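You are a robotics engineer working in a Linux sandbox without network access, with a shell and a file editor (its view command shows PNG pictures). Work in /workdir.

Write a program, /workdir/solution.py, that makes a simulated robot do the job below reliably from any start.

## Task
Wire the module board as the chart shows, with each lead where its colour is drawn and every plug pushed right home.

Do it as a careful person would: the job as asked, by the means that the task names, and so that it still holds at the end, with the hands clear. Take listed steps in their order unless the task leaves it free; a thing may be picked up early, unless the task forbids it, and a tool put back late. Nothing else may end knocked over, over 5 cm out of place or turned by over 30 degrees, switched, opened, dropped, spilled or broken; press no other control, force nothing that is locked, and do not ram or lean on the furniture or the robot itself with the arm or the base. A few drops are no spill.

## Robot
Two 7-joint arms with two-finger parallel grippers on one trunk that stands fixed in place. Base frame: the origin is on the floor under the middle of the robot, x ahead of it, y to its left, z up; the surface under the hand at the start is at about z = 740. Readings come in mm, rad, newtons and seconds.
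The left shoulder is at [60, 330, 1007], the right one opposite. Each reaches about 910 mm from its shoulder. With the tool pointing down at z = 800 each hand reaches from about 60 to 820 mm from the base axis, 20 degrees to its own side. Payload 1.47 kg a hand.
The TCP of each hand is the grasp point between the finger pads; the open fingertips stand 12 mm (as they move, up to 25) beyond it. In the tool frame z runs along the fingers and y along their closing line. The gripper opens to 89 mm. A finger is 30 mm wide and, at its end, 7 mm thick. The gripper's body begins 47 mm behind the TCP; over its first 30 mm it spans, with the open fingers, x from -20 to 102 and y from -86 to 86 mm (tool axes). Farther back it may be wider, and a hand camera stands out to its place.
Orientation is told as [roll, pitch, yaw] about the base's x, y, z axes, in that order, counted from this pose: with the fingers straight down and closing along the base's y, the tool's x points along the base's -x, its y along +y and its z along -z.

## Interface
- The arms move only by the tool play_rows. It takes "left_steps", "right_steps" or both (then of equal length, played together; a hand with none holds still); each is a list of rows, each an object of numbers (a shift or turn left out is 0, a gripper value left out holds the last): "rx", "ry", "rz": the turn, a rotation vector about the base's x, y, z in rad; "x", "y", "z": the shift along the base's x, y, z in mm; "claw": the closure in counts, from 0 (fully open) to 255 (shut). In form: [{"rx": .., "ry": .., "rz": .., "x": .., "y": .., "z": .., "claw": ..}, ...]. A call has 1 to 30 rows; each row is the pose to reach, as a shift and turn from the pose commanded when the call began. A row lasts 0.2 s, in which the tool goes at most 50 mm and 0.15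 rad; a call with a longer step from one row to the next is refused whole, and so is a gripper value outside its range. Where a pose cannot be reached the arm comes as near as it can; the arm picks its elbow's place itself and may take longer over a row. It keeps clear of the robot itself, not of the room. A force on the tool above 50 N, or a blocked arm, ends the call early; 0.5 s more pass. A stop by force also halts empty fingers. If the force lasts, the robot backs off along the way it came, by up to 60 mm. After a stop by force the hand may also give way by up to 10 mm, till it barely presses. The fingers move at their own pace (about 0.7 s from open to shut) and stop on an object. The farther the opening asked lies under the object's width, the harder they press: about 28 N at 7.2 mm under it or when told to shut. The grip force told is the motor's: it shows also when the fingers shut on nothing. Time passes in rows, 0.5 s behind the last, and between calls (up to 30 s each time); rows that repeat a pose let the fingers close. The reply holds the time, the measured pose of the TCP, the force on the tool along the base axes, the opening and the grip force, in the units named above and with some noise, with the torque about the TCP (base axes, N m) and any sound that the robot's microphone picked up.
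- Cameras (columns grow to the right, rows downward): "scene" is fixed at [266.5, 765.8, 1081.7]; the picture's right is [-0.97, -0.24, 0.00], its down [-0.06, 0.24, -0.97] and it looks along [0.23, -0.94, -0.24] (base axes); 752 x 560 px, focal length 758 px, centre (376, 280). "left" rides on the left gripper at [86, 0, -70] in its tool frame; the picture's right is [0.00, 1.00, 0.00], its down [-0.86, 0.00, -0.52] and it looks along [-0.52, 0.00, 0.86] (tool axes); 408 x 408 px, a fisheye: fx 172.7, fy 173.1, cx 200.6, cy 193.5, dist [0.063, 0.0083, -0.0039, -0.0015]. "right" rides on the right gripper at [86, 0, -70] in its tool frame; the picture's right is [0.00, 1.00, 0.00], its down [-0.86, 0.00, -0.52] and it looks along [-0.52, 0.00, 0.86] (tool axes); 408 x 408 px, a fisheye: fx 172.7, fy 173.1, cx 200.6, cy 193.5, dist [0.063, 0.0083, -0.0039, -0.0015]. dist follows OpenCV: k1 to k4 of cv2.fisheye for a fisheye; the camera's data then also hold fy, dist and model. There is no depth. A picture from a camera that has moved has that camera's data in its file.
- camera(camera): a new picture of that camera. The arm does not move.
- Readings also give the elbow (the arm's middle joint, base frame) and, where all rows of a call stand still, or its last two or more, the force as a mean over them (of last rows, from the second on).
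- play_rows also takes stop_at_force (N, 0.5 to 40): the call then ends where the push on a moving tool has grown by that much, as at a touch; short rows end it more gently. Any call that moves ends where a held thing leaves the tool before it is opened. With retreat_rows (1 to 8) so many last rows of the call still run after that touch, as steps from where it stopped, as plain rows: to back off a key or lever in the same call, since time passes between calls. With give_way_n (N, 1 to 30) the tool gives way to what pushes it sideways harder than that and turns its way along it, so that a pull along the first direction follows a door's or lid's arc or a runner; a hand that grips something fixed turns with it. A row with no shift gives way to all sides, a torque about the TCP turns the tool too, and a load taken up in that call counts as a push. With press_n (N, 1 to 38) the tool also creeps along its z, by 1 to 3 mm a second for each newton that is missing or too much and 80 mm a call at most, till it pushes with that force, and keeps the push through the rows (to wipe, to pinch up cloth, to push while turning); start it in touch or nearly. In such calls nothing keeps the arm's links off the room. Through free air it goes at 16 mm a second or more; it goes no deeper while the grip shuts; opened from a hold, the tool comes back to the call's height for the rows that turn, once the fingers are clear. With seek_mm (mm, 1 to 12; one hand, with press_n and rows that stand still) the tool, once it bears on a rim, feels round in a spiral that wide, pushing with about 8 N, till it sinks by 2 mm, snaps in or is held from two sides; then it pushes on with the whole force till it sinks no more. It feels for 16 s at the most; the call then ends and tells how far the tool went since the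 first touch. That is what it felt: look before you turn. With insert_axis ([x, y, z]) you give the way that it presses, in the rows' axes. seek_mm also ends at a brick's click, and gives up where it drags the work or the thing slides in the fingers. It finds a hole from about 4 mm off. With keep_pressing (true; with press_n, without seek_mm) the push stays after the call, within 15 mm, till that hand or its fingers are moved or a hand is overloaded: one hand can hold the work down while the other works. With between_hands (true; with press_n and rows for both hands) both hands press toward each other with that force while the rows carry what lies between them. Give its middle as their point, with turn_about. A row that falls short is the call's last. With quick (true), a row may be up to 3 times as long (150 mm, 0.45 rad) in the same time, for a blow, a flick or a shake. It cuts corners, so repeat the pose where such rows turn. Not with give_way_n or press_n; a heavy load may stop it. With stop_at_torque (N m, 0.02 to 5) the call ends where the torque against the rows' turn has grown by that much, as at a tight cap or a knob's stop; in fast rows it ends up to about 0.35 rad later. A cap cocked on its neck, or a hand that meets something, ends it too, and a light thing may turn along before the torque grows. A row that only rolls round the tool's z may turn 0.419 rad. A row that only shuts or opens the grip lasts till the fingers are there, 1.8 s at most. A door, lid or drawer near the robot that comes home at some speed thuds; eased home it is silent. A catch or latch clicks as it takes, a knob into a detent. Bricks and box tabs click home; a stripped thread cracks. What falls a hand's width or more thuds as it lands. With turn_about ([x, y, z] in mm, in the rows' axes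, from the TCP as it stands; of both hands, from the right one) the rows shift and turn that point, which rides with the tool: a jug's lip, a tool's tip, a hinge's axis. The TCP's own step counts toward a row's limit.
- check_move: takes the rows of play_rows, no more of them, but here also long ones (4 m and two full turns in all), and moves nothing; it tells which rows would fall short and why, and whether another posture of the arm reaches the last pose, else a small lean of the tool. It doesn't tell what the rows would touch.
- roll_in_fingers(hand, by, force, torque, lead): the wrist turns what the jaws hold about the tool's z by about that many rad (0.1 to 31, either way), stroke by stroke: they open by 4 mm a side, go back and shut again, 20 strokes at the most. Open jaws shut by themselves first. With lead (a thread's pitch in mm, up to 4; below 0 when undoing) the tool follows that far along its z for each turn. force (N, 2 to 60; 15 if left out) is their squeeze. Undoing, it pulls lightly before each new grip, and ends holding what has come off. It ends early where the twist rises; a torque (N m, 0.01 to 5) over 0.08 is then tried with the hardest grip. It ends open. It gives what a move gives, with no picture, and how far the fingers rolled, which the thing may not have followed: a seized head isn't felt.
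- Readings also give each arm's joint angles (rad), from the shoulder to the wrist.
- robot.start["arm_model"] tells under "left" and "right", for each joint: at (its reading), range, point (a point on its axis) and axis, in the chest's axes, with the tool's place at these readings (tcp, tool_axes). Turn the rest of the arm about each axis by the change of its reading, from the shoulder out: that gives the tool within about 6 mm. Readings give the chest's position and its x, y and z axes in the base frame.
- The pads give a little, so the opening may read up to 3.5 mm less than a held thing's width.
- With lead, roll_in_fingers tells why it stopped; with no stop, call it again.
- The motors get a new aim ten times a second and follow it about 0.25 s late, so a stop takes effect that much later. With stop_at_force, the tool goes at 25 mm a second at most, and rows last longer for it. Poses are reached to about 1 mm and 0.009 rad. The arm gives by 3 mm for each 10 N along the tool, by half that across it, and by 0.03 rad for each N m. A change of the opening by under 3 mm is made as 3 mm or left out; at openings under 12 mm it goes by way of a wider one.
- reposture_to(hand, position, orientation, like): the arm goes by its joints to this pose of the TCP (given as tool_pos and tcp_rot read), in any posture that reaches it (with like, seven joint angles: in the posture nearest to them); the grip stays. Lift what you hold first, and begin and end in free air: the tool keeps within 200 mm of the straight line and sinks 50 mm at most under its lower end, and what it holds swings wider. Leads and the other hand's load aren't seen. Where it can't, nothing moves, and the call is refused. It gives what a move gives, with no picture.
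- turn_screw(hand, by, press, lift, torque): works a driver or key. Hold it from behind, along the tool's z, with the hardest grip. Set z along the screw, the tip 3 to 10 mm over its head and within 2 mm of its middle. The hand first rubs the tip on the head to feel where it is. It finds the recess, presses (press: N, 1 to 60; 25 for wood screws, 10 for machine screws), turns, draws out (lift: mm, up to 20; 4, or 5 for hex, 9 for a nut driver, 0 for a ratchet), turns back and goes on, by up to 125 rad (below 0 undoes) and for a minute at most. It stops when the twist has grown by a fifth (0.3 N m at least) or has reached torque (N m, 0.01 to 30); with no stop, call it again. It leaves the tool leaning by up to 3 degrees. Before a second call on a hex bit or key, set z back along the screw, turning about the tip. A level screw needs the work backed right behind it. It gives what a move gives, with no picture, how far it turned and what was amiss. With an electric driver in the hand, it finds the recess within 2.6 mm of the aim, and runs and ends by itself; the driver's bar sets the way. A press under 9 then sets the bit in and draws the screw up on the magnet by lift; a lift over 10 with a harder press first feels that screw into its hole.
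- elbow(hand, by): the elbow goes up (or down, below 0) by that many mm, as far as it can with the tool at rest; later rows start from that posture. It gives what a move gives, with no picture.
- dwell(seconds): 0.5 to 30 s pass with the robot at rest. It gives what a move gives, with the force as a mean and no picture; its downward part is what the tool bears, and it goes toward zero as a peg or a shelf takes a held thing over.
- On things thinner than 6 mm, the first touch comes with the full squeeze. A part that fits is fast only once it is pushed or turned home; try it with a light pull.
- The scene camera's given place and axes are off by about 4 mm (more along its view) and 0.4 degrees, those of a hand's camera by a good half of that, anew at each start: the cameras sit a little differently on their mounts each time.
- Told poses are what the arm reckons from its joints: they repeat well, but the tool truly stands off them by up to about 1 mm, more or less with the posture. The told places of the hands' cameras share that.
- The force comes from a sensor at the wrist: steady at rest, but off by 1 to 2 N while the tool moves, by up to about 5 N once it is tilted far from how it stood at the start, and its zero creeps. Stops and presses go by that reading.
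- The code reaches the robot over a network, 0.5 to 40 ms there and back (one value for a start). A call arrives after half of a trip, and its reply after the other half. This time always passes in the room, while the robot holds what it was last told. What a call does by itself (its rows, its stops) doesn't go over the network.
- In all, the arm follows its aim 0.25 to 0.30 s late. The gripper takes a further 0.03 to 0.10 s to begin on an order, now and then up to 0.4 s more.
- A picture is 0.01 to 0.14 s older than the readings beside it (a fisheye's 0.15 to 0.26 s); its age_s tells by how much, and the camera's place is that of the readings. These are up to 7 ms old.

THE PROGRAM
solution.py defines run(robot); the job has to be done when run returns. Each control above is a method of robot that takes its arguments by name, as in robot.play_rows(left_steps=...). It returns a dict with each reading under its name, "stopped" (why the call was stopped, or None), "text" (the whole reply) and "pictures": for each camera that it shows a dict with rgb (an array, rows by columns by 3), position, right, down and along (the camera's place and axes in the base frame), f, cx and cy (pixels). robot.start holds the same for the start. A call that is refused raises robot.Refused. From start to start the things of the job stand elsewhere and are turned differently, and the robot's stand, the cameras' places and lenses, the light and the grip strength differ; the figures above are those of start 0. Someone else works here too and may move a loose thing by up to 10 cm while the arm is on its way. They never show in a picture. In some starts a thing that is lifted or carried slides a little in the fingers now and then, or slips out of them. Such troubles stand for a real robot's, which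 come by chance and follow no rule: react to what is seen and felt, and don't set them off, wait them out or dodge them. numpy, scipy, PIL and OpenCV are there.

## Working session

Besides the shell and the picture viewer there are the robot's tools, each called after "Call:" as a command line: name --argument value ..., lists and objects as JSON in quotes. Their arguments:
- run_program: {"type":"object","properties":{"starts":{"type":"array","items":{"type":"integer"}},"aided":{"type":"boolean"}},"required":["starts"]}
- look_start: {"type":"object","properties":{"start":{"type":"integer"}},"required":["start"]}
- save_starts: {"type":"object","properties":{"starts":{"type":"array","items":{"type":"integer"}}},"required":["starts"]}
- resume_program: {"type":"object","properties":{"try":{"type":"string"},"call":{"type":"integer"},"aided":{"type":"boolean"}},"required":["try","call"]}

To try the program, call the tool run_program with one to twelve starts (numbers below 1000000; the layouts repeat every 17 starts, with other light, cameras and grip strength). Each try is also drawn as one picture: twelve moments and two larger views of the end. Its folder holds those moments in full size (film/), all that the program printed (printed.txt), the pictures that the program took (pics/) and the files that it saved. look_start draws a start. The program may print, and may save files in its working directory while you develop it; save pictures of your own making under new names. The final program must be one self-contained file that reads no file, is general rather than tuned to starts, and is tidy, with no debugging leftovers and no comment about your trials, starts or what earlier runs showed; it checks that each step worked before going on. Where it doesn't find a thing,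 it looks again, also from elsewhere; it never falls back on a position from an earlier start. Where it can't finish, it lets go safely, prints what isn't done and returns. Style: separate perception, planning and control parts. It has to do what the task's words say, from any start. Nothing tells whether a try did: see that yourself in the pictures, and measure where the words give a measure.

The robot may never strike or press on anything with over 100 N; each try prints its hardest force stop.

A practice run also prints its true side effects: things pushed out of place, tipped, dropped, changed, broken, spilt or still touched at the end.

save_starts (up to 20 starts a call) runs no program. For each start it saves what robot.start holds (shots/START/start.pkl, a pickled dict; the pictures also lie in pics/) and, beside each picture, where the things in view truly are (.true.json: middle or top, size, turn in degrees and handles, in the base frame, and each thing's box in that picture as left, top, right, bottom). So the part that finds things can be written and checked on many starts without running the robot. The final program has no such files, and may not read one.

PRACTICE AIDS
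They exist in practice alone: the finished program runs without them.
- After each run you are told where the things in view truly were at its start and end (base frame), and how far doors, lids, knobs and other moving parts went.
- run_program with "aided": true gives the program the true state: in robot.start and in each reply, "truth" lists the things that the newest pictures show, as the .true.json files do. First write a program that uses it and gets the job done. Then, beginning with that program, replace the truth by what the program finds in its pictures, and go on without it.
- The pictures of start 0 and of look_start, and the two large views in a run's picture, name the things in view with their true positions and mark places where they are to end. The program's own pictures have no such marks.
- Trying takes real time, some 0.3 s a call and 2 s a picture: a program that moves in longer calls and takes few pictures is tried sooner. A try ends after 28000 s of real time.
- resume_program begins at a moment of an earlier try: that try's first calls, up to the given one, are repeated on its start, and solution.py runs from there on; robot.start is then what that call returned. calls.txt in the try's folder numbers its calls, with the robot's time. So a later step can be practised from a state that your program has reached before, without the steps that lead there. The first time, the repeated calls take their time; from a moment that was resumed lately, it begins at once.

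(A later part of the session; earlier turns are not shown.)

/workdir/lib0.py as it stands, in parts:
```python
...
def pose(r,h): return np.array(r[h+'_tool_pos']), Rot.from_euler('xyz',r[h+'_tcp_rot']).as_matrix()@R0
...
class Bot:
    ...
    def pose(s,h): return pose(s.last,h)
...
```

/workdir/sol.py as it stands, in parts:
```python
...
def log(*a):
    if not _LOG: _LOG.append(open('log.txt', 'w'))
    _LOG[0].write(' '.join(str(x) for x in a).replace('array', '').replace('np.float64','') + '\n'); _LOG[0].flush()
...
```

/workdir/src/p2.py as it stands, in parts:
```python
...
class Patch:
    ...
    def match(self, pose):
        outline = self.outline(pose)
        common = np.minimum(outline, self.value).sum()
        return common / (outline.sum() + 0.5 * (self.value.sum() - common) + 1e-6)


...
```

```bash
    def choose(self):
        """The next job: a begun lead is finished first, or pulled out again if that cannot be."""
        bench = self.bench
        begun = [plug for plug in bench.seated.values()
                 if bench.open_sockets(plug.colour) and self.restarts[plug.colour] < 3][:1]
        colours = [plug.colour for plug in begun] or [c for c in COLOURS if self.restarts[c] < 3]
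        if not begun or self.setbacks[colours[0]] < 5:
            for spots in (SURVEY_SPOTS[:1], SURVEY_SPOTS[1:2], SURVEY_SPOTS[2:]):
                self.survey(spots)
                plugs = [plug for plug in bench.loose if plug.colour in colours]
                thorough = len(spots) > 1
                if thorough or any(plug.match > 0.72 for plug in plugs):
                    job = self.plan_for([p for p in plugs if thorough or p.match > 0.72], thorough)
                    if job is not None:
                        return job
        for plug in begun:
            self.restarts[plug.colour] += 1
            self.setbacks[plug.colour] = 0
            return cheapest(bench, self.rig.arms, clearing_jobs(bench, plug, socket_grasps(plug)))
        return None

    # ---- One plug --------------------------------------------------------------------

    def stand_off(self, job, standoff):
        self.work_with(job.side)
        tool = job.grasp.tool(standoff)
        joints = self.rig.arms[job.side].solve(tool, job.route[1][1])
        if joints is None or not self.move_to(job.side, tool, joints):
            raise Setback("no way to the plug")

    def close_in(self, job):
        """Bring the hand over a loose plug, measuring it anew on the way; gives the job as it then is."""
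        plug, earlier, self.views = job.plug, self.views, []
        for standoff in (HOVER, LIFT):
            self.stand_off(job, standoff)
            self.views.append(self.look(job.side))
            sights = self.sights(self.views + earlier, plug.colour)
            plug.pose = fit_either_way(plug.colour, sights, self.bench.board, plug.middle,
                                       heading_of(plug.pose), pitch_of(plug.pose)).pose
            plug.match = outline_match(sights[:len(self.views)], plug.pose)
            note_plugs("CLOSE", self.bench, [plug])  #DBG
            if plug.match < 0.5:
                raise Setback("the plug is not where it was")
            job = self.replan(job)
        return job

    def replan(self, job):
        """The job for a plug that has been measured anew, with the same hand if that can be."""
        bench, plug = self.bench, job.plug
        alike = [other for other in insertion_jobs(bench, plug)
                 if (other.side, other.socket) == (job.side, job.socket) and other.grasp.cost < 4]
        job = cheapest(bench, self.rig.arms, alike) or self.plan_for([plug], clearing=True)
        if job is None:
            raise Setback("the plug is out of reach")
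        note_job(self, job, "  REJOB")  #DBG
        return job

    def take(self, side, grasp):
        """Close the fingers on a plug from just before it."""
        rig = self.rig
        self.views = []
        if abs(rig.gap(side) - grasp.opening) > 2:
            rig.set_gap(side, grasp.opening)
        rig.slide(side, grasp.tool(24))
        rig.slide(side, grasp.tool(), step=5, stop_at_force=6)
        if distance(rig.tool(side)[:3, 3], grasp.tool()[:3, 3]) < 4.5:
            rig.set_gap(side, 0)
            if rig.holds_plug(side):
                return
            rig.set_gap(side, grasp.opening)
        log("MISSED", (rig.tool(side)[:3, 3] - grasp.tool()[:3, 3]).round(1))  #DBG
        rig.slide(side, grasp.tool(LIFT))
        raise Setback("the plug is not between the fingers")

    def carry(self, side, route):
        """Carry the held plug through these poses; gives how many it passed without trouble."""
        rig = self.rig
        for passed, (tool, joints) in enumerate(route):
            arrived = rig.swing(side, joints, tool)
            if not rig.holds_plug(side):
                self.let_go(side)
                raise Setback("the plug slipped out of the fingers")
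            if not arrived or np.linalg.norm(rig.force(side)) > CORD_PULL_LIMIT:
                return passed
        return len(route)

    def lay_down(self, side, tool):
        """Lower the held plug toward this tool pose until it rests, and leave it there."""
        self.rig.slide(side, tool, step=5, stop_at_force=4)
        self.let_go(side)

    def take_back(self, job, passed, reason):
        """Return the held plug to where it came from, from so far along its route."""
        route = job.route[passed:0:-1]
        if self.carry(job.side, route) == len(route):
            self.lay_down(job.side, job.grasp.tool(3))
        else:
            self.let_go(job.side)
        raise Setback(reason)

    def measure_grip(self, job):
        """The tool's pose in the held plug's frame as the cameras see it, or None."""
        tool = self.rig.tool(job.side)
        sights = self.sights([self.look(job.side), self.look("scene")], job.plug.colour)
        pose, match = fit_held(sights, tool @ np.linalg.inv(job.grasp.grip))
        note_hold(self, job, pose, match)  #DBG
        return np.linalg.inv(pose) @ tool if match > 0.4 else None

    def enter(self, job, grip, joints):
        """Press the held plug into its socket; gives whether it clicked and how deep the nose went."""
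        rig, side, home = self.rig, job.side, job.goal @ grip
        if not rig.swing(side, joints, shifted(home, (NOSE_LENGTH + 16) * UP)):
            return False, 0.0
        self.look(side), self.look("scene"), note_hold(self, job, rig.tool(side) @ np.linalg.inv(grip), 0)  #DBG
        rig.slide(side, shifted(home, (NOSE_LENGTH + 1.5) * UP), step=4, stop_at_force=6)
        clicked = rig.holds_plug(side) and rig.press(side, PRESS_FORCES[0])
        log("PRESSED", clicked, (rig.tool(side)[:3, 3] - home[:3, 3]).round(1))  #DBG
        return clicked, NOSE_LENGTH + home[2, 3] - rig.tool(side)[2, 3]

    def press_home(self, side, plug):
        """Grip a plug that stands in its socket afresh and press it until it clicks or stays."""
        rig, grasp = self.rig, socket_grasps(plug)[0]
        for force in PRESS_FORCES[1:]:
            rig.set_gap(side, grasp.opening)
            rig.slide(side, grasp.tool(), step=5, stop_at_force=10)
            rig.set_gap(side, 0)
            if not rig.holds_plug(side):
                return False
            clicked = rig.press(side, force)
            log("REPRESSED", clicked, (rig.tool(side)[:3, 3] - grasp.tool()[:3, 3]).round(1))  #DBG
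            if clicked:
                break
        return True

    def plug_in(self, job):
        """Take the held plug from where it has been stood on its nose into its socket."""
        bench, side, arm = self.bench, job.side, self.rig.arms[job.side]
        upright, before = job.route[-4], job.route[-3]
        for _ in range(3):
            grip = self.measure_grip(job)
            if grip is None:
                break
            tools = [shifted(job.goal @ grip, height * UP) for height in (NOSE_LENGTH + 16, 0)]
            steps = follow(bench, arm, tools, job.route[-2][1], self.rig.balls(OTHER_SIDE[side]))
            if not steps or bench.clearance(carried(tools[1], hand_points(HELD_GAP)) + 8 * UP) < 1:
                break
            if self.carry(side, [before]):
                self.look(side), self.look("scene"), note_hold(self, job, self.rig.tool(side) @ np.linalg.inv(grip), 0)  #DBG
                clicked, depth = self.enter(job, grip, steps[0][0])
                if clicked or depth > 6:
                    plug = Plug(job.plug.colour, job.goal)
                    standing = clicked or self.press_home(side, plug)
                    self.let_go(side)
                    if not standing:
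                        raise Setback("the plug did not stay in its socket")
                    bench.seated[job.socket] = plug
                    return
                self.rig.slide(side, shifted(self.rig.tool(side), 20 * UP))
            self.carry(side, [before, upright])
        self.take_back(job, len(job.route) - 4, "the plug did not find its socket")

    def perform(self, job):
        """Take a plug and bring it to the job's goal."""
        rig, bench = self.rig, self.bench
        standing = [number for number, plug in bench.seated.items() if plug is job.plug]
        if not standing:
            job = self.close_in(job)
        self.stand_off(job, LIFT)
        bench.failed_grasps.append(job.grasp.tool())
        self.take(job.side, job.grasp)
        lifted = rig.slide(job.side, job.route[1][0], step=8, stop_at_force=35 if standing else 12)
        if not lifted:
            self.let_go(job.side)
            raise Setback("the plug is held back")
        for number in standing:
            del bench.seated[number]
        self.focus = 0.6 * within(bench.board, job.goal[:3, 3])[1]
        route = job.route[2:-1 if job.socket is None else -3]
        passed = self.carry(job.side, route)
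        if passed < len(route):
            self.take_back(job, passed + 1, "the cord or the arm is held back")
        if job.socket is None:
            self.setbacks[job.plug.colour] += 1
            self.lay_down(job.side, job.route[-1][0])
        else:
            self.plug_in(job)
            self.setbacks[job.plug.colour] = 0
        bench.failed_grasps.clear()

    # ---- The whole board -------------------------------------------------------------

    def doubtful_sockets(self):
        """The sockets whose plugs do not look right home from close by."""
        bench, doubtful = self.bench, []
        for numbers in np.array_split(np.arange(len(SOCKETS)), 4):
            y = SOCKETS[numbers, 1].mean()
            side = "left" if carried(bench.board, [0, y, 0])[1] > 0 else "right"
            views = self.look_from(side, (-120, y, 70, 0, 55, 180)) + [self.look("scene")]
            for number in set(numbers) & set(bench.seated):
                plug = bench.seated[number]
                proud, match = fit_standing(self.sights(views, plug.colour, plug), plug.pose)
                log("SEAT", number, plug.colour, round(proud, 1), round(match, 2))  #DBG
                if proud > 2.2 or match < 0.55:
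                    doubtful.append(number)
        return doubtful

    def try_again_at(self, number):
        """Press a seated plug once more, and strike it off if the socket proves empty."""
        plug = self.bench.seated[number]
        grasp = socket_grasps(plug)[0]
        for side in sorted(SIDES, key=lambda side: -SIDES[side] * plug.middle[1]):
            self.work_with(side)
            if self.move_to(side, grasp.tool(LIFT + 15)):
                self.rig.slide(side, grasp.tool(24))
                if not self.press_home(side, plug):
                    del self.bench.seated[number]
                self.let_go(side)
                self.views = []
                return

    def wire(self):
        """Work until every socket has its plug and has passed inspection, or nothing more helps."""
        bench = self.bench
        for _ in range(MOST_STEPS):
            job = self.choose() if len(bench.seated) < len(SOCKETS) else None
            if job is None:
                count = len(bench.seated)
                for number in self.doubtful_sockets():
                    self.try_again_at(number)
                if len(bench.seated) == len(SOCKETS):
                    return
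                if len(bench.seated) == count:
                    self.restarts.update(c for c in COLOURS if bench.open_sockets(c))
                    if all(self.restarts[c] >= 3 for c in COLOURS if bench.open_sockets(c)):
                        return
                self.views, self.focus = [], -self.focus
                continue
            note_job(self, job, "JOB")  #DBG
            try:
                self.perform(job)
            except Setback as setback:
                log("SETBACK", setback)  #DBG
                self.setbacks[job.plug.colour] += 1

    def stand_clear(self):
        for side in (self.side, OTHER_SIDE[self.side]):
            if self.rig.gap(side) < NARROW - 1:
                self.let_go(side)
            self.park(side)


def run(robot):
    wiring = Wiring(robot)
    try:
        wiring.get_bearings()
        wiring.wire()
        missing = [f"{colour} in socket {number + 1}" for number, colour in enumerate(wiring.bench.wiring)
                   if number not in wiring.bench.seated]
        print("Not plugged in: " + ", ".join(missing) if missing else "The board is wired.")
    except (Unfinished, robot.Refused) as reason:
        print("The wiring is not finished:", reason)
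    if wiring.bench is not None:
        wiring.stand_clear()
EOF
python3 - <<'EOF'
s=open('/workdir/src/p2.py').read()
old=s[s.index("def fit_outline("):s.index("def fit_plug(")]
new='''def patches_around(sights, pose):
    return [patch for patch in (Patch(sight, pose) for sight in sights) if patch.shown > 0.15]


def outline_match(sights, pose):
    """How well a plug in this pose agrees with the sights, from 0 to 1."""
    patches = patches_around(sights, pose)
    trust = [patch.trust * patch.shown for patch in patches]
    return np.dot(trust, [patch.match(pose) for patch in patches]) / (sum(trust) + 0.03)


def fit_outline(sights, pose_of, spread):
    """Fit pose_of(values) to the sights, each value being about zero within its spread."""
    scaled = np.zeros(len(spread))
    for _ in range(2):
        patches = patches_around(sights, pose_of(scaled * spread))

        def misses(trial):
            pose = pose_of(trial * spread)
            return np.concatenate([patch.misses(pose) for patch in patches] + [trial])

        scaled = least_squares(misses, scaled, ftol=2e-3, max_nfev=10).x
    pose = pose_of(scaled * spread)
    return pose, outline_match(sights, pose)


'''
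open('/workdir/src/p2.py','w').write(s.replace(old,new))
s=open('/workdir/src/dbg.py').read()
old=s[s.index("def note_job("):s.index("_run = run")]
new='''def note_job(w, j, tag):
    g = j.grasp.grip; lean = np.arctan2(g[0, 2], -g[2, 2]) / DEG; ends = carried(g, [[x, 0, FINGER_END] for x in (-15, 15)])
    log(tag, 't=%.0f' % w.rig.state['time'], j.plug.colour, within(w.bench.board, j.plug.middle).round(), 'h%.0f p%.0f' % (heading_of(j.plug.pose) / DEG, pitch_of(j.plug.pose) / DEG), j.side[0],
        'lean%.0f d%.0f a%.0f%s r%.0f o%.0f' % (lean, -5 - ends[:, 2].min(), ends[:, 0].max() - 10, ' FLIP' if g[1, 1] < 0 else '', np.arcsin(j.grasp.frame[2, 1]) / DEG, j.grasp.opening), '->', j.socket,
        'f%.0f' % (np.arctan2(j.goal[0, 1], -j.goal[1, 1]) / DEG), '' if j.socket is not None else within(w.bench.board, j.goal[:3, 3]).round(), 'turn%.0f' % (j.turn / DEG), 'c%.1f' % j.cost)
def note_hold(w, j, pose, match):
    tool = w.rig.tool(j.side); want = tool @ np.linalg.inv(j.grasp.grip)
    d = np.linalg.inv(want) @ pose
    out = ['HOLD' if match else '  HOLD2', 'gap', w.rig.gap(j.side), 'est', d[:3, 3].round(1), (rotation_vector(d[:3, :3])[1:] / DEG).round(), 'm%.2f' % match]
    T = [t for t in _G['truth'] if t['name'] == j.plug.colour + ' plug']
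    if T:
        q = min(T, key=lambda t: distance(t['centre'], want[:3, 3]))
        out += ['true', within(want, q['centre']).round(1), 'tilt', q.get('tilt')]
    log(*out)
    pickle.dump((j.plug.colour, j.side, j.grasp.grip, j.socket, j.goal, [(p.colour, p.pose) for p in w.bench.seated.values()]), open('h%03d.pkl' % _G['n'], 'wb'))
'''
s=s.replace(old,new)
s=s.replace("""    log('END real=%.0f' % (time.time() - _G['t0']))""","""    log('END real=%.0f' % (time.time() - _G['t0']))""")
s=s.replace("'joints allow' not in l]","'joints allow' not in l and 'stops so far' not in l]")
open('/workdir/src/dbg.py','w').write(s)
EOF
cat > sm.sh <<'EOF'
#!/bin/bash
# compact: one line per job
for d in "$@"; do echo "== $d"; grep -E "^(JOB|  REJOB|SETBACK|END|NO|REFUSED|HOLD|PRESSED|REPRESSED|MISSED|SEAT|Trace|[A-Za-z]*Error)|PIC|passed its limit|blocked" $d/log.txt | awk '/PIC/{p=$2;next} /^JOB/{printf "\n#%s %s %s",p,$2,$3; job=$0; next} /REJOB/{job=$0;next} {if(job!=""){sub(/^ *(RE)?JOB t=[0-9]* [a-z]*/,"",job); printf "%s",job; job=""}; if(/^SEAT/){printf " S%s:%s/%s",$2,$4,$5} else if(/passed its limit|blocked/){printf " |FORCESTOP %s %s",$1,$3} else printf " |%s",$0}' | sed -e 's/  */ /g' -e 's/\[ /[/g' -e 's/\.\([] ]\)/\1/g' -e 's/HOLD gap/g/g' -e 's/PRESSED True/OK/g' | cut -c1-${W:-260}; echo; done
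EOF
python3 build.py put && python3 -m pyflakes sol.py; cat > t4.py <<'EOF'
from sol import *
import glob,json,pickle,time
def tool(r,h): return make_pose(r[h+'_tool_pos'],Rotation.from_euler('xyz',r[h+'_tcp_rot']).as_matrix()@FINGERS_DOWN)
W=('red', 'yellow', 'red', 'blue', 'yellow', 'green', 'blue', 'black', 'green', 'black')
import sol
sol.log=print
class R: pass
for s,bp in ((3,(602,100)),(7,(702,100))):
    r=R(); r.start=pickle.load(open(f'shots/{s}/start.pkl','rb')); w=Wiring(r)
    b=make_pose([*bp,776]); w.bench=B=Bench(b,W)
    for col,sock,pos,h,p in (('green',8,(-30,-258,-20),-155,30),('red',0,(-59,222,-23),180,22),('red',0,(-50,245,-24),-179,22),('blue',3,(31,-66,7),90,0),('blue',3,(-38,20,-29),90,0),('blue',3,(-36,40,-8),180,80),('blue',3,(-45,40,-22),120,25)):
        B.seated={sock:Plug(col,B.home(sock,0))}; B.loose=[Plug(col,b@aimed(pos,h*DEG,p*DEG))]
        t=time.time(); j=w.plan_for(B.loose,True)
        if j is None: print(col,pos,'none'); j=cheapest(B,w.rig.arms,clearing_jobs(B,B.seated[sock],socket_grasps(B.seated[sock])))
        if j: note_job(w,j,'%.1fs'%(time.time()-t))
EOF
python3 t4.py
```

```text
0.2s t=0 green [ -30. -258.  -20.] h-155 p30 r lean30 d0 a7 r-17 o30 -> 5 f-0  turn-35 c8.3
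0.1s t=0 red [-59. 222. -23.] h180 p22 l lean30 d5 a0 r0 o30 -> 2 f-0  turn-0 c0.6
0.1s t=0 red [-50. 245. -24.] h-179 p22 l lean30 d0 a0 r0 o30 -> 2 f-0  turn-1 c1.5
blue (31, -66, 7) none
0.6s t=0 blue [ 0. 74. 12.] h180 p90 r lean30 d4 a-8 r0 o26 -> None f-45 [-200.   74.  -24.] turn-45 c1.8
blue (-38, 20, -29) none
0.6s t=0 blue [ 0. 74. 12.] h180 p90 r lean30 d4 a-8 r0 o26 -> None f-45 [-200.   74.  -24.] turn-45 c1.8
0.0s t=0 blue [-36.  40.  -8.] h180 p80 l lean30 d5 a0 r0 o30 -> 6 f-0  turn-0 c0.6
blue (-45, 40, -22) none
0.6s t=0 blue [ 0. 74. 12.] h180 p90 r lean30 d4 a-8 r0 o26 -> None f-45 [-200.   74.  -24.] turn-45 c1.8
0.2s t=0 green [ -30. -258.  -20.] h-155 p30 r lean30 d0 a7 r-17 o30 -> 5 f-0  turn-35 c8.3
0.0s t=0 red [-59. 222. -23.] h180 p22 l lean30 d5 a0 r0 o30 -> 2 f-0  turn-0 c0.2
0.1s t=0 red [-50. 245. -24.] h-179 p22 l lean30 d0 a0 r0 o30 -> 2 f-0  turn-1 c1.1
blue (31, -66, 7) none
0.3s t=0 blue [ 0. 74. 12.] h180 p90 l lean30 d4 a-8 r0 o26 -> None f-0 [-200.   74.  -24.] turn-0 c0.4
blue (-38, 20, -29) none
0.4s t=0 blue [ 0. 74. 12.] h180 p90 l lean30 d4 a-8 r0 o26 -> None f-0 [-200.   74.  -24.] turn0 c0.4
0.0s t=0 blue [-36.  40.  -8.] h180 p80 l lean30 d5 a0 r0 o30 -> 6 f-0  turn-0 c0.1
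blue (-45, 40, -22) none
0.4s t=0 blue [ 0. 74. 12.] h180 p90 l lean30 d4 a-8 r0 o26 -> None f-0 [-200.   74.  -24.] turn-0 c0.4
python3.13: No module named pyflakes
```

Call:
run_program --starts '[0,3,12,9]' --aided true

```text
start 0: the program ran to its end; ended at 1142 s after 617 calls; force stops 0; side effects: none; picture: runs/014_start0/film.png
truly, at the start (base frame, mm): red lead middle [431.0, 213.0, 743.0]; red plug middle [535.0, 213.0, 747.0], turned -103.0 degrees; red plug middle [524.0, 168.0, 747.0], turned -103.0 degrees; yellow lead middle [456.0, -147.0, 743.0]; yellow plug middle [559.0, -138.0, 747.0], turned -98.0 degrees; yellow plug middle [553.0, -184.0, 747.0], turned -98.0 degrees; green lead middle [430.0, -316.0, 743.0]; green plug middle [500.0, -241.0, 747.0], turned -56.0 degrees; green plug middle [526.0, -279.0, 747.0], turned -56.0 degrees; black lead middle [425.0, 76.0, 743.0]; black plug middle [521.0, 112.0, 747.0], turned -83.0 degrees; black plug middle [527.0, 66.0, 747.0], turned -83.0 degrees; blue lead middle [463.0, -2.0, 743.0]; blue plug middle [565.0, 8.0, 747.0], turned -97.0 degrees; blue plug middle [559.0, -37.0, 747.0], turned -97.0 degrees
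truly, at the end (base frame, mm): red lead middle [661.0, 135.0, 876.0]; red plug middle [652.0, 72.0, 788.0], turned -165.0 degrees; red plug middle [652.0, 170.0, 790.0], turned 90.0 degrees; yellow lead middle [661.0, 48.0, 867.0]; yellow plug middle [652.0, 122.0, 788.0], turned 90.0 degrees; yellow plug middle [652.0, -26.0, 789.0], turned 107.0 degrees; green lead middle [652.0, -176.0, 805.0]; green plug middle [652.0, -74.0, 788.0], turned 106.0 degrees; green plug middle [652.0, -222.0, 793.0], turned 89.0 degrees; black lead middle [678.0, -222.0, 871.0]; black plug middle [652.0, -173.0, 793.0], turned 87.0 degrees; black plug middle [652.0, -270.0, 788.0], turned 75.0 degrees; blue lead middle [688.0, -46.0, 870.0]; blue plug middle [652.0, -124.0, 788.0], turned 96.0 degrees; blue plug middle [652.0, 24.0, 788.0], turned 87.0 degrees; spacer pillar middle [447.0, 475.0, 762.0], turned -90.0 degrees
The board is wired.

start 3: the program ran to its end; ended at 1296 s after 797 calls; force stops 1, the hardest at 50 N; side effects: none; picture: runs/014_start3/film.png
truly, at the start (base frame, mm): red lead middle [361.0, 349.0, 743.0]; red plug middle [463.0, 334.0, 747.0], turned -111.0 degrees; red plug middle [447.0, 291.0, 747.0], turned -111.0 degrees; yellow lead middle [354.0, -18.0, 743.0]; yellow plug middle [445.0, 30.0, 747.0], turned -75.0 degrees; yellow plug middle [457.0, -14.0, 747.0], turned -75.0 degrees; green lead middle [407.0, -161.0, 743.0]; green plug middle [498.0, -112.0, 747.0], turned -74.0 degrees; green plug middle [510.0, -156.0, 747.0], turned -74.0 degrees; black lead middle [414.0, 268.0, 743.0]; black plug middle [514.0, 239.0, 747.0], turned -122.0 degrees; black plug middle [490.0, 200.0, 747.0], turned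 -122.0 degrees; blue lead middle [381.0, 140.0, 743.0]; blue plug middle [484.0, 144.0, 747.0], turned -101.0 degrees; blue plug middle [475.0, 99.0, 747.0], turned -101.0 degrees; thumb nut middle [487.0, 625.0, 747.0], turned -90.0 degrees
truly, at the end (base frame, mm): red lead middle [639.0, 270.0, 874.0]; red plug middle [602.0, 222.0, 788.0], turned 75.0 degrees; red plug middle [602.0, 320.0, 788.0], turned 59.0 degrees; yellow lead middle [597.0, 172.0, 817.0]; yellow plug middle [602.0, 272.0, 788.0], turned -166.0 degrees; yellow plug middle [602.0, 124.0, 788.0], turned 90.0 degrees; green lead middle [621.0, 1.0, 859.0]; green plug middle [602.0, -72.0, 788.0], turned 91.0 degrees; green plug middle [602.0, 76.0, 788.0], turned 0.0 degrees; black lead middle [591.0, -54.0, 804.0]; black plug middle [602.0, -120.0, 788.0], turned 167.0 degrees; black plug middle [602.0, -22.0, 788.0], turned 85.0 degrees; blue lead middle [625.0, 101.0, 878.0]; blue plug middle [602.0, 26.0, 788.0], turned 91.0 degrees; blue plug middle [602.0, 174.0, 789.0], turned 90.0 degrees; spacer pillar middle [397.0, 625.0, 762.0], turned -90.0 degrees
The board is wired.

start 12: the program ran to its end; ended at 2762 s after 1971 calls; force stops 1, the hardest at 50 N; side effects: none; picture: runs/014_start12/film.png
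truly, at the start (base frame, mm): red lead middle [382.0, 250.0, 743.0]; red plug middle [485.0, 264.0, 747.0], turned -95.0 degrees; red plug middle [480.0, 218.0, 747.0], turned -95.0 degrees; yellow lead middle [377.0, -121.0, 743.0]; yellow plug middle [476.0, -89.0, 747.0], turned -85.0 degrees; yellow plug middle [480.0, -135.0, 747.0], turned -85.0 degrees; green lead middle [351.0, -239.0, 743.0]; green plug middle [440.0, -188.0, 747.0], turned -73.0 degrees; green plug middle [453.0, -232.0, 747.0], turned -73.0 degrees; black lead middle [359.0, 38.0, 744.0]; black plug middle [431.0, 111.0, 747.0], turned -59.0 degrees; black plug middle [455.0, 72.0, 747.0], turned -58.0 degrees; blue lead middle [393.0, 8.0, 744.0]; blue plug middle [501.0, -3.0, 747.0], turned -107.0 degrees; blue plug middle [474.0, -47.0, 747.0], turned -107.0 degrees
truly, at the end (base frame, mm): red lead middle [565.0, 183.0, 805.0]; red plug middle [602.0, 122.0, 788.0], turned -161.0 degrees; red plug middle [468.0, 123.0, 754.0], turned 103.0 degrees; yellow lead middle [605.0, 107.0, 817.0]; yellow plug middle [602.0, 172.0, 788.0], turned -168.0 degrees; yellow plug middle [602.0, 24.0, 788.0], turned 96.0 degrees; green lead middle [639.0, -100.0, 824.0]; green plug middle [602.0, -25.0, 788.0], turned 104.0 degrees; green plug middle [602.0, -172.0, 792.0], turned 119.0 degrees; black lead middle [484.0, -80.0, 763.0]; black plug middle [539.0, -69.0, 750.0], turned -37.0 degrees; black plug middle [410.0, -124.0, 747.0], turned -88.0 degrees; blue lead middle [551.0, 123.0, 770.0]; blue plug middle [550.0, 73.0, 759.0], turned 130.0 degrees; blue plug middle [502.0, 114.0, 747.0], turned -143.0 degrees; spacer pillar middle [397.0, 525.0, 762.0], turned -90.0 degrees
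Not plugged in: red in socket 1, red in socket 3, blue in socket 4, blue in socket 7, black in socket 8, black in socket 10

start 9: the program ran to its end; ended at 918 s after 550 calls; force stops 0; side effects: none; picture: runs/014_start9/film.png
truly, at the start (base frame, mm): red lead middle [473.0, 228.0, 743.0]; red plug middle [573.0, 202.0, 747.0], turned -117.0 degrees; red plug middle [552.0, 162.0, 747.0], turned -117.0 degrees; yellow lead middle [474.0, -139.0, 743.0]; yellow plug middle [576.0, -122.0, 747.0], turned -93.0 degrees; yellow plug middle [573.0, -168.0, 747.0], turned -93.0 degrees; green lead middle [401.0, -268.0, 743.0]; green plug middle [493.0, -222.0, 747.0], turned -76.0 degrees; green plug middle [503.0, -267.0, 747.0], turned -76.0 degrees; black lead middle [425.0, 67.0, 743.0]; black plug middle [520.0, 108.0, 747.0], turned -80.0 degrees; black plug middle [528.0, 62.0, 747.0], turned -80.0 degrees; blue lead middle [427.0, -6.0, 743.0]; blue plug middle [529.0, -17.0, 747.0], turned -109.0 degrees; blue plug middle [514.0, -60.0, 747.0], turned -109.0 degrees; spacer pillar middle [447.0, 475.0, 762.0], turned -90.0 degrees
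truly, at the end (base frame, mm): red lead middle [633.0, 132.0, 834.0]; red plug middle [652.0, 72.0, 788.0], turned 90.0 degrees; red plug middle [652.0, 170.0, 788.0], turned 90.0 degrees; yellow lead middle [683.0, 45.0, 847.0]; yellow plug middle [652.0, 122.0, 788.0], turned 89.0 degrees; yellow plug middle [652.0, -26.0, 791.0], turned 94.0 degrees; green lead middle [697.0, -153.0, 860.0]; green plug middle [652.0, -222.0, 792.0], turned 79.0 degrees; green plug middle [652.0, -74.0, 788.0], turned 55.0 degrees; black lead middle [679.0, -222.0, 870.0]; black plug middle [652.0, -172.0, 792.0], turned 94.0 degrees; black plug middle [652.0, -270.0, 788.0], turned 75.0 degrees; blue lead middle [651.0, -27.0, 816.0]; blue plug middle [651.0, -124.0, 788.0], turned -161.0 degrees; blue plug middle [652.0, 24.0, 788.0], turned 90.0 degrees; spacer pillar middle [447.0, 475.0, 762.0], turned -90.0 degrees
The board is wired.
```

```bash
cd /workdir && ./sm.sh runs/014_start0 runs/014_start9
```

```text
== runs/014_start0

#14 t=71 blue [-92 14 -29] h-7 p-0 r lean30 d0 a0 r0 o30 -> 3 f0 turn-173 c3.9 |g 14.0 est [-1.2 -0.6 1 ] [-0 0] m0.68 true [0.5 0.2 2 ] tilt 1 |PRESSED False [1.1 0.6 3.5] |REPRESSED False [-1.5 0.6 -3.4] |REOK [-2.5 0.1 -7.1]
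#24 t=149 blue [-63 56 -14] h-170 p32 r lean30 d5 a0 r0 o30 -> 6 f0 turn-9 c0.8 |g 14.0 est [-0.9 0 -3.1] [-1 0] m0.74 true [0.9 0.3 -2.8] tilt 1 |OK [-0.5 0.2 1 ]
#34 t=185 red [-128 218 -29] h-13 p-0 l lean30 d0 a0 r0 o30 -> 0 f0 turn-167 c4.2 |g 14.0 est [-0.3 -0.2 0.4] [-1 -0] m0.71 true [0.5 0.8 -0.6] tilt 1 |PRESSED False [-0.4 0 4.6] |REPRESSED False [0.6 -0.5 -1.9] |REPRESSED False [-2.6 1.9 -4.5]
#44 t=269 red [-53 241 -25] h-176 p7 l lean14 d2 a0 r0 o30 -> 2 f15 turn11 c4.6 |g 19.6 est [-0.2 0.4 0.6] [-1 -0] m0.79 true [-2.6 0.4 1.3] tilt 3 |OK [0.9 -0.5 -3.4]
#54 t=307 yellow [-99 -133 -29] h-8 p-0 r lean30 d0 a0 r0 o30 -> 4 f15 turn-157 c4.7 |g 14.0 est [-0.7 -0.4 -0.5] [-0 0] m0.73 true [0.8 -0.1 -0.5] tilt 0 |OK [0.3 -0.3 0.2]
#64 t=349 yellow [-76 -68 -21] h-154 p25 l lean30 d5 a0 r0 o30 -> 1 f0 turn-26 c0.9 |g 19.6 est [0.3 0.6 -0.6] [0 -1] m0.65 true [0.5 0.8 -0.1] tilt 1 |PRESSED False [-0.9 6.5 14.9] |g 14.4 est [-0.5 0.5 0.2] [-14 -2] m0.76 true [-1.3 0.1 0.5] tilt 12 |PRESSED
#80 t=458 green [-127 -228 -29] h34 p-0 r lean30 d0 a0 r0 o30 -> 8 f0 turn-213 c5.4 |g 14.0 est [-0.6 -0.2 0.1] [-0 1] m0.75 true [0.7 -0.2 1.2] tilt 0 |PRESSED False [-0.4 0.2 5 ] |REPRESSED False [-2 -0.9 -2.3] |REPRESSED False [0.3 -0.8 -1.6]
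#90 t=537 green [-87 -181 -20] h-178 p26 r lean30 d5 a0 r0 o30 -> 5 f15 turn13 c0.6 |g 14.0 est [-0.8 0.3 -1.7] [-2 -1] m0.76 true [-0.2 -0.4 -0.7] tilt 1 |PRESSED False [-0 -0.4 4.8] |REPRESSED False [1 -1.5 -0.7] |REOK [0.2 -1.3 -10.9]
#100 t=606 black [-130 163 -29] h7 p-0 r lean30 d0 a0 r0 o30 -> 7 f0 turn173 c5.9 |g 14.0 est [-0.1 0 1.4] [-2 -0] m0.81 true [2.3 0.5 2.4] tilt 0 |PRESSED False [-1.3 -0.3 7.2] |REPRESSED False [1.8 -0.3 -1.9] |REPRESSED False [0.7 0.3 -5.7]
#110 t=687 black [-90 26 -25] h151 p16 r lean30 d5 a0 r0 o30 -> 9 f-15 turn14 c1.1 |g 14.0 est [0.2 -0.2 -0.9] [-3 0] m0.82 true [1.9 0.2 -0.6] tilt 3 |OK [-1.7 -0.1 1 ] S0:6.3/0.79 S1:7.7/0.83 S2:7.4/0.75 S3:6.2/0.86 S4:8.0/0.79 S5:5.7/0.81 S6:4.6/0.56 S7:5.1

== runs/014_start9

#14 t=71 red [-101 211 -29] h-27 p-0 l lean30 d0 a0 r0 o30 -> 0 f-0 turn-153 c4.0 |g 13.9 est [-0.8 -0.1 -3.7] [17 -0] m0.72 true [-0.3 0.5 -0.6] tilt 0 |PRESSED False [-1.7 -6.9 13.2] |g 13.9 est [-0.1 0 1.1] [-4 -0] m0.76 true [-0.8 -0.5 1.5] tilt 8 |PRESSED
#30 t=150 red [-60 223 -19] h-155 p32 l lean30 d5 a0 r0 o30 -> 2 f-0 turn-25 c0.7 |g 13.9 est [-0.2 0.2 -0.5] [-3 -0] m0.75 true [1.2 -0.1 0.3] tilt 3 |OK [-0.4 -0.5 0.2]
#40 t=186 yellow [-79 -118 -29] h-4 p-0 r lean30 d0 a0 r0 o30 -> 4 f-0 turn-176 c4.7 |g 13.9 est [0.1 -0.1 0.2] [-0 1] m0.73 true [1 0.2 1 ] tilt 1 |OK [0.1 -0.3 2.4]
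#50 t=228 yellow [-57 -40 -20] h-124 p30 l lean30 d0 a0 r17 o30 -> 1 f-0 turn-46 c2.7 |g 14.4 est [0.1 0.3 0.5] [-2 0] m0.71 true [1.8 0.5 -0.4] tilt 7 |OK [-1.5 -0.4 -2.3]
#60 t=273 green [-159 -172 -29] h13 p-0 r lean30 d0 a0 r0 o30 -> 8 f-15 turn152 c4.9 |g 13.9 est [-1.6 1.2 -1.6] [-2 -0] m0.69 true [-0.1 -0.5 0.8] tilt 0 |PRESSED False [0.1 -0.7 6.3] |REPRESSED False [0.1 -1.3 -1.5] |REPRESSED False [0.8 1.2 -4.6]
#70 t=357 green [-88 -187 -21] h-166 p25 r lean30 d5 a0 r0 o30 -> 5 f15 turn1 c0.5 |g 19.6 est [-0.3 0.1 -0.7] [-0 -0] m0.70 true [-0.8 0.1 -0.3] tilt 1 |OK [0.5 0.1 -0.9]
#80 t=398 blue [-134 -2 -29] h-17 p-0 l lean30 d0 a0 r0 o30 -> 3 f-0 turn-163 c5.3 |g 13.9 est [-2.3 0.4 -1.5] [-2 -0] m0.69 true [0.4 -0.2 0.2] tilt 0 |PRESSED False [-0 -0.5 8 ] |REOK [-0.5 -0.6 -12.4]
#90 t=458 blue [-81 31 -25] h-134 p16 r lean22 d5 a0 r0 o30 -> 6 f15 turn-31 c1.8 |g 13.9 est [-0.4 -0.5 0.2] [-1 1] m0.73 true [0.4 -0.4 -0.2] tilt 3 |OK [-0.5 0.1 -0.2]
#100 t=498 black [-133 156 -29] h10 p-0 l lean30 d0 a0 r0 o30 -> 7 f-0 turn170 c6.3 |g 13.9 est [0.2 0.5 0.3] [-1 -0] m0.81 true [0.2 -0.2 0.9] tilt 1 |PRESSED False [-0.3 -1 4.1] |REPRESSED False [-1.2 -0.4 -2.8] |REPRESSED False [0.4 -0.1 -2.3]
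#110 t=586 black [-97 50 -27] h143 p18 r lean30 d2 a0 r0 o30 -> 9 f-15 turn22 c1.6 |g 13.9 est [-0.5 -0.1 3 ] [-5 0] m0.81 true [-1.4 -0.1 4 ] tilt 4 |PRESSED False [0.5 0.2 2.3] |REOK [-0.3 0 -5.2] S0:0.0/0.74 S1:1.0/0.69 S2:4.6/0.76 S3:6.5/0.77 S4:2.0/0.74 S
```

```bash
cd /workdir && cat > lg.sh <<'EOF'
#!/bin/bash
# lg.sh dir from to : trimmed log between sim times
awk -v a=$2 -v b=$3 '{if(match($0,/t=[0-9.]+/)){t=substr($0,RSTART+2,RLENGTH-2)+0}; if(t>=a&&t<=b)print}' $1/log.txt | grep -v "${4:-XXXX}" | sed -e 's/ q \[[^]]*\]//' -e 's/ el \[[^]]*\]//' -e "s/'insert_axis': \[0, 0, -1\], //" -e 's/the [a-z]* tool went since the first touch:/went/' -e 's/stopped in row [0-9]* ([a-z]* hand):/STOP/' -e 's/; the commanded pose.*//' -e 's/the force on the tool changed by as much as was asked/force/' -e 's/  */ /g' -e 's/\[ /[/g' | cut -c1-230
EOF
chmod +x lg.sh; ./lg.sh runs/014_start0 104 142 "PIC\|swing\|SURVEY"; echo; ./lg.sh runs/014_start0 218 262 "PIC\|swing\|SURVEY"; echo; ./lg.sh runs/014_start0 490 532 "PIC\|swing\|SURVEY"
```

```text
 t=105.1 r rows4 [627.8 24.2 820.6] F [0.6 0. 0.2] gap 14.0 {'stop_at_force': 6} 
 t=108.6 r rows7 [628.4 24.6 805.9] F [-0.96 -1.52 8.13] gap 14.0 {'press_n': 23, 'seek_mm': 6} went [-1.0, 0.7, -9.0]|STOP it sank and bears again, or is held from two sides
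PRESSED False [1.1 0.6 3.5]
 t=109.7 r rows2 [628.3 24.6 805.8] F [0.95 0.17 0.58] gap 26.0 
 t=110.7 r rows2 [630.4 24.8 811.9] F [0.4 0.3 0.5] gap 26.0 {'stop_at_force': 10} 
 t=111.8 r rows2 [630.2 24.6 810.5] F [0.48 0.05 0.44] gap 14.4 
 t=128.8 r rows7 [629.3 24.8 807.9] F [0.06 0.18 9.67] gap 14.0 {'press_n': 28, 'seek_mm': 6} went [-0.9, 0.4, -2.5]|STOP it sank and bears again, or is held from two sides
REPRESSED False [-1.5 0.6 -3.4]
 t=129.9 r rows2 [629. 25.2 807. ] F [0.8 0. 0.39] gap 26.0 
 t=130.8 r rows1 [631.4 24. 812. ] F [0.6 0.1 0.3] gap 26.0 {'stop_at_force': 10} 
 t=132.2 r rows2 [631.1 24.3 811.8] F [0.59 0.31 0.33] gap 14.0 

 t=220.8 l rows7 [625.7 170.4 807.3] F [-0.79 0.53 7.21] gap 14.0 {'press_n': 23, 'seek_mm': 6} went [-1.0, -0.2, -7.0]|STOP it sank and bears again, or is held from two sides
PRESSED False [-0.4 0. 4.6]
 t=221.9 l rows2 [625.6 170.4 807.3] F [1.39 0.82 -0.29] gap 26.0 
 t=222.8 l rows2 [630. 170.4 810.9] F [1.2 0.8 -0.5] gap 26.0 {'stop_at_force': 10} 
 t=224.0 l rows2 [630. 170.3 810.9] F [1.03 0.52 -0.56] gap 14.0 
 t=241.1 l rows7 [630.6 169.7 809.4] F [0.76 0.43 7.18] gap 14.0 {'press_n': 28, 'seek_mm': 6} went [0.8, -0.6, -1.6]
REPRESSED False [0.6 -0.5 -1.9]
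 t=242.7 l rows2 [630.6 170. 809.5] F [1.3 0.71 -0.46] gap 26.0 
 t=243.4 l rows1 [625.6 162.1 807.6] F [3.4 5.9 0.7] gap 26.8 {'stop_at_force': 10} 
 t=244.7 l rows2 [625.8 167.8 807.4] F [1.48 11.05 2.36] gap 14.8 
 t=261.7 l rows7 [627.4 172.1 806.8] F [0.45 2.17 7.3 ] gap 14.0 {'press_n': 34, 'seek_mm': 6} went [1.7, 4.1, -0.7]
REPRESSED False [-2.6 1.9 -4.5]

 t=490.8 r rows4 [628.5 -222.4 820.4] F [0.6 0.1 0.9] gap 14.0 {'stop_at_force': 6} 
 t=494.1 r rows7 [627.8 -222. 807.6] F [-1.71 -0.96 8.33] gap 14.0 {'press_n': 23, 'seek_mm': 6} went [-0.9, 0.5, -7.4]|STOP it sank and bears again, or is held from two sides
PRESSED False [-0.4 0.2 5. ]
 t=495.2 r rows2 [627.8 -222. 807.5] F [1.11 -0.07 1.05] gap 26.0 
 t=496.2 r rows2 [631.5 -221.7 810.5] F [0.7 0.3 0.7] gap 26.0 {'stop_at_force': 10} 
 t=497.3 r rows2 [631.8 -222. 811.3] F [0.66 -0.02 0.67] gap 14.0 
 t=510.3 r rows7 [630.1 -222.7 809. ] F [1.03 0.24 10.17] gap 14.0 {'press_n': 28, 'seek_mm': 6} went [-1.4, -0.8, -2.0]|STOP it sank and bears again, or is held from two sides
REPRESSED False [-2. -0.9 -2.3]
 t=511.4 r rows2 [630.1 -222.7 808.9] F [0.75 0.3 1.12] gap 26.0 
 t=512.2 r rows1 [632.3 -222.5 810.9] F [0.9 -0.1 0.6] gap 26.0 {'stop_at_force': 10} 
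 t=513.3 r rows2 [632.2 -222. 811.2] F [0.82 0.07 0.67] gap 14.0 
 t=530.5 r rows7 [632.4 -222.6 809.7] F [0.1 -0.36 8.36] gap 14.0 {'press_n': 34, 'seek_mm': 6} went [0.3, -0.6, -1.2]
REPRESSED False [0.3 -0.8 -1.6]
 t=532.0 r rows2 [632.4 -222.3 809.7] F [0.61 0.2 0.98] gap 30.0 
```

```bash
cd /workdir && W=420 ./sm.sh runs/014_start12 | head -16 | cut -c1-420; W=330 ./sm.sh runs/014_start3 | sed -e 's/ est \[[^]]*\] \[[^]]*\]//g'
```

```text
== runs/014_start12

#14 t=67 blue [-129 -46 -29] h-17 p-0 l lean30 d0 a0 r0 o30 -> 3 f0 turn-163 c4.0 |g 14.5 est [-7.5 -0.2 -1.2] [3 0] m0.67 true [1.3 0.7 1.1] tilt 2 |OK [2.1 -1 6.2]
#24 t=114 blue [-91 -3 -29] h-109 p-0 l lean30 d0 a0 r0 o30 -> 6 f0 turn-70 c2.0 |SETBACK the plug slipped out of the fingers |NO WAY left [433 -175 890] 0
#35 t=164 blue
#37 t=197 black [-185 127 -29] h100 p-0 l lean30 d0 a0 r0 o30 -> 7 f0 turn80 c4.0 |g 14.1 est [0.5 0.3 0.3] [-1 -1] m0.80 true [0.7 0.2 -0.5] tilt 2 |OK [-1.6 -1.1 -0.6]
#49 t=241 black [-68 -13 -22] h151 p34 r lean30 d0 a0 r0 o30 -> 9 f0 turn29 c2.1 |NO WAY right [518 -4 824] 1 |SETBACK no way to the plug
#52 t=258 black [-67 -13 -21] h151 p34 r lean30 d5 a0 r0 o30 -> 9 f0 turn30 c1.3 |NO WAY right [520 -6 821] 1 |SETBACK no way to the plug
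#56 t=270 black [-68 -13 -21] h151 p34 r lean30 d5 a0 r0 o30 -> 9 f0 turn30 c1.3 |NO WAY right [521 -6 821] 1 |SETBACK no way to the plug
#59 t=280 black [-67 -13 -21] h151 p34 r lean30 d5 a0 r0 o30 -> 9 f0 turn30 c1.3 |NO WAY right [520 -6 821] 1 |SETBACK no way to the plug
#62 t=289 black [-67 -13 -21] h151 p35 r lean30 d5 a0 r0 o30 -> 9 f0 turn30 c1.3 |NO WAY right [520 -5 821] 1 |SETBACK no way to the plug
#63 t=294 black
#65 t=321 yellow [-133 -101 -15] h-6 p17 r lean30 d5 a0 r0 o30 -> 4 f-15 turn172 c4.9 |MISSED [-0.5 0.1 0.8] |SETBACK the plug is not between the fingers
#69 t=351 red [-122 218 -29] h-5 p-0 l lean30 d0 a0 r0 o30 -> 0 f30 turn-145 c5.1 |g 14.1 est [0.3 0.3 -0.2] [0 -0] m0.66 true [1.1 -0.5 0.2] tilt 0 |OK [0.1 -1.2 0.3]
#79 t=392 red [-75 236 -22] h143 p26 l lean30 d5 a0 r0 o30 -> 2 f0 turn37 c0.7 |REFUSED left [0.69 0.08 -0.03 2.77 0.85 -0.46 -0.48] |g 14.1 est [-1.1 -0 -3.5] [16 -0] m0.79 true [-2 -0.4 -0.7] tilt 3 |PRESSED False [1.1 -5.2 13.1] |g 14.1 est [-1.3 0.2 -2.9] [17 -0] m0.77 true [-2.7 -0.2 0.2] tilt 4 |PRESSED False [1.1 -6.4 13.1] |g 14.1 est [-1.4 0.1 -3.1] [16 0] m0.77 true [-2.8 0.5 -0.2] tilt 4 |PRESSED False [-1
#101 t=514 red [-74 235 -21] h144 p29 l lean30 d5 a0 r0 o30 -> 2 f0 turn36 c3.2 |REFUSED left [0.67 0.08 -0.03 2.8 0.78 -0.49 -0.41] |g 14.1 est [-1.1 0.3 -2.5] [17 0] m0.79 true [-1.6 -0.1 0.3] tilt 4 |PRESSED False [1.8 -6.4 13.8] |g 14.1 est [-1.2 0.1 -2.6] [17 0] m0.77 true [-1.5 0.3 0.1] tilt 4 |PRESSED False [-1 -6.7 13.4] |g 14.1 est [-1.1 -1.1 -2.7] [17 -0] m0.77 true [-1.8 0.4 0.7] tilt 5 |PRESSED False [-1.
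== runs/014_start3

#14 t=65 green [-104 -213 -29] h15 p-0 r lean30 d0 a0 r0 o30 -> 8 f0 turn165 c4.2 |g 14.0 m0.81 true [-1.3 -0.6 -0.4] tilt 1 |OK [-0.1 -0.6 -2.9]
#24 t=107 green [-27 -262 -18] h-148 p32 r lean30 d0 a7 r-17 o30 -> 5 f0 turn-43 c7.1 |g 14.3 m0.78 true [1.3 -0.4 0.2] tilt 4 |PRESSED False [-1.1 -0.4 3.7] |REOK [0.2 -0.1 -8.3]
#34 t=180 blue [-127 -1 -29] h-11 p-0 l lean30 d0 a0 r0 o30 -> 3 f0 turn-169 c4.4 |g 14.0 m0.65 true [0.5 0.1 1.2] tilt 1 |OK [1.4 -0.3 3.6]
#44 t=228 blue [-81 55 -21] h-179 p28 l lean30 d5 a0 r0 o30 -> 6 f0 turn-1 c0.5 |g 19.7 m0.70 true [-1.5 -0.1 1.7] tilt 2 |PRESSED False [4.9 5.1 9.2] |REPRESSED False [-8.4 -4.3 -10 ] |REPRESSED False [-5.2 -0.1 -10.1]
#54 t=293 red [-156 192 -29] h-21 p-0 l lean36 d0 a0 r0 o30 -> 0 f-30 turn-189 c6.7 |g 14.3 m0.68 true [5.9 1 1 ] tilt 3 |PRESSED False [0.4 7 16.6] |g 14.0 m0.83 true [5.4 -0.1 4.6] tilt 15 |OK [-1.8 1 0.4]
#70 t=376 red [-83 199 -22] h169 p26 l lean36 d5 a0 r0 o30 -> 2 f-15 turn-4 c1.7 |REFUSED left [0.09 -0.05 -0.19 2.79 -0.9 -0.22 0.6 ] |REFUSED left [0.07 0.3 -0.06 2.98 -0.24 -1.08 -0.02] |g 14.0 m0.72 true [0.8 0.6 1.8] tilt 3 |OK [2.4 -1.5 -0.1]
#80 t=424 yellow [-145 -113 -29] h15 p-0 l lean30 d0 a0 r0 o30 -> 4 f0 turn-195 c5.0 |g 14.0 m0.68 true [0 0.2 -0.2] tilt 1 |PRESSED False [0 -0.4 5.1] |REPRESSED False [0.9 -1 -1.3] |REPRESSED False [-5.7 -2.1 -10.3]
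#90 t=503 yellow [-103 -59 -26] h-156 p16 l lean22 d5 a0 r0 o30 -> 1 f15 turn-9 c2.2 |g 14.0 m0.73 true [1.2 0.2 2.4] tilt 2 |OK [0.5 -0.3 0.2]
#100 t=542 black [-113 101 -29] h-32 p-0 l lean30 d0 a0 r0 o30 -> 7 f-15 turn-163 c6.3 |g 14.0 m0.78 true [1.6 0.3 -0.9] tilt 0 |OK [-1.2 -0.5 -0.2]
#117 t=598 black
#119 t=627 black [-195 -127 -29] h-168 p-0 l lean30 d0 a0 r0 o30 -> 7 f0 turn-12 c3.9 |g 14.0 m0.82 true [1.2 0.2 0.7] tilt 1 |OK [-0 -1.4 -1.3]
#136 t=687 black
#140 t=720 black [-137 14 -29] h156 p-0 r lean14 d0 a0 r0 o30 -> 9 f-15 turn9 c3.7 |g 14.0 m0.82 true [0.5 -0.1 1 ] tilt 5 |PRESSED False [-0.9 -0 4 ] |REOK [-0.7 -1.5 -7.5] S0:-1.1/0.79 S1:4.3/0.76 S2:4.2/0.79 S3:1.5/0.7 S4:5.3/0.78 S5:4.3/0.48 S6:-0.3/0.02 S7:5.1/0.72 S8:1.9/0.66 S9:1.7/0.73 |REPRESSED 
#158 t=1048 blue [-55 -21 -12] h179 p49 l lean30 d5 a0 r0 o30 -> 6 f0 turn1 c0.3 |g 14.3 m0.68 true [0.4 0.1 -0.8] tilt 2 |OK [-0.2 -0.7 -1 ] S0:-0.9/0.78 S1:-0.1/0.76 S2:1.5/0.75 S3:1.4/0.8 S4:5.7/0.8 S5:1.5/0.81 S6:1.5/0.8 S7:6.9/0.76 S8:5.1/0.68 S9:1.0/0.75 |REPRESSED False [-1.6 -0.3 -0.8] |REPRESSE
```

```bash
cd /workdir && grep -n "seek" runs/014_start0/calls.txt | head -12 | cut -c1-200; sed -n 150,158p runs/014_start0/calls.txt | cut -c1-220; cat e5.py | head -30
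```

```text
150 211.6 s camera
151 211.6 s camera
152 212.9 s reposture_to
153 213.9 s dwell
154 214.0 s camera
155 214.0 s camera
156 215.0 s reposture_to
157 216.0 s dwell
158 216.0 s camera
SOCK=[np.array([651,-50+(2-i//2)*98+(24 if i%2==0 else -24),776.]) for i in range(10)]
AL=30
def grasp_pose(c,hd,al=AL):
    R=ori(hd,al); n=Rz(rad(hd))[:,0]
    corner=np.array(c,float)-16*n; corner[2]=741.5
    return corner-R@np.array([15,0,26.]),R
def tr(b,col):
    b.pic('scene'); print([(t['centre'],t.get('yaw'),t.get('tilt')) for t in b.cam['truth'] if t['name']==col+' plug'])
def run(robot):
    b=Bot(robot); h='right'; c=[559,-138,747]; hd=-8; sock=SOCK[4]
    b.go('left',[430,330,1100],R0)
    p,R=grasp_pose(c,hd)
    jump(b,h,p+[0,0,40],R)
    b.go(h,p+[0,0,30],R,claw=165)
    b.go(h,p+[0,0,-6],R,step=5,stop_at_force=5); b.play(h,[{},{},{}]); b.go(h,p,R); b.claw(h,255)
    p,Rg=b.pose(h); cin=Rg.T@(np.array(c)-p)
    b.go(h,p+[0,0,40],R)
    c0=np.array(c)+[0,0,60]; c1=sock+[-20,0,70]
    for t in (.25,.5,.75,1):
        Rt=ori(hd-hd*t,AL+(90-2*AL)*t)@Rz(np.pi*t); pp=c0+(c1-c0)*t-Rt@cin
        arm=Arm(robot.start,h); q,n=arm.ik(pp,Rt,b.last[h+'_joint angles'])
        r=b.last=robot.reposture_to(hand=h,position=list(map(float,pp)),orientation=rpy(Rt),like=list(map(float,q))); print(r['time'],q.round(2),r[h+'_joint angles']); tr(b,'yellow')
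    b.go(h,sock+[0,0,33]-Rt@cin,Rt); b.go(h,sock+[0,0,33]-Rt@cin,Rt); b.play(h,[{},{}]); b.pic(h); tr(b,'yellow')
    for z in range(12):
        r=b.play(h,[{'z':-2.5}]*3)
        if r[h+'_wrist_force'][2]>25: break
    tr(b,'yellow'); b.pic(h)
    b.claw(h,165)
    p,R=b.pose(h); b.go(h,p-70*R[:,2],R); b.pic(h); tr(b,'yellow')
```

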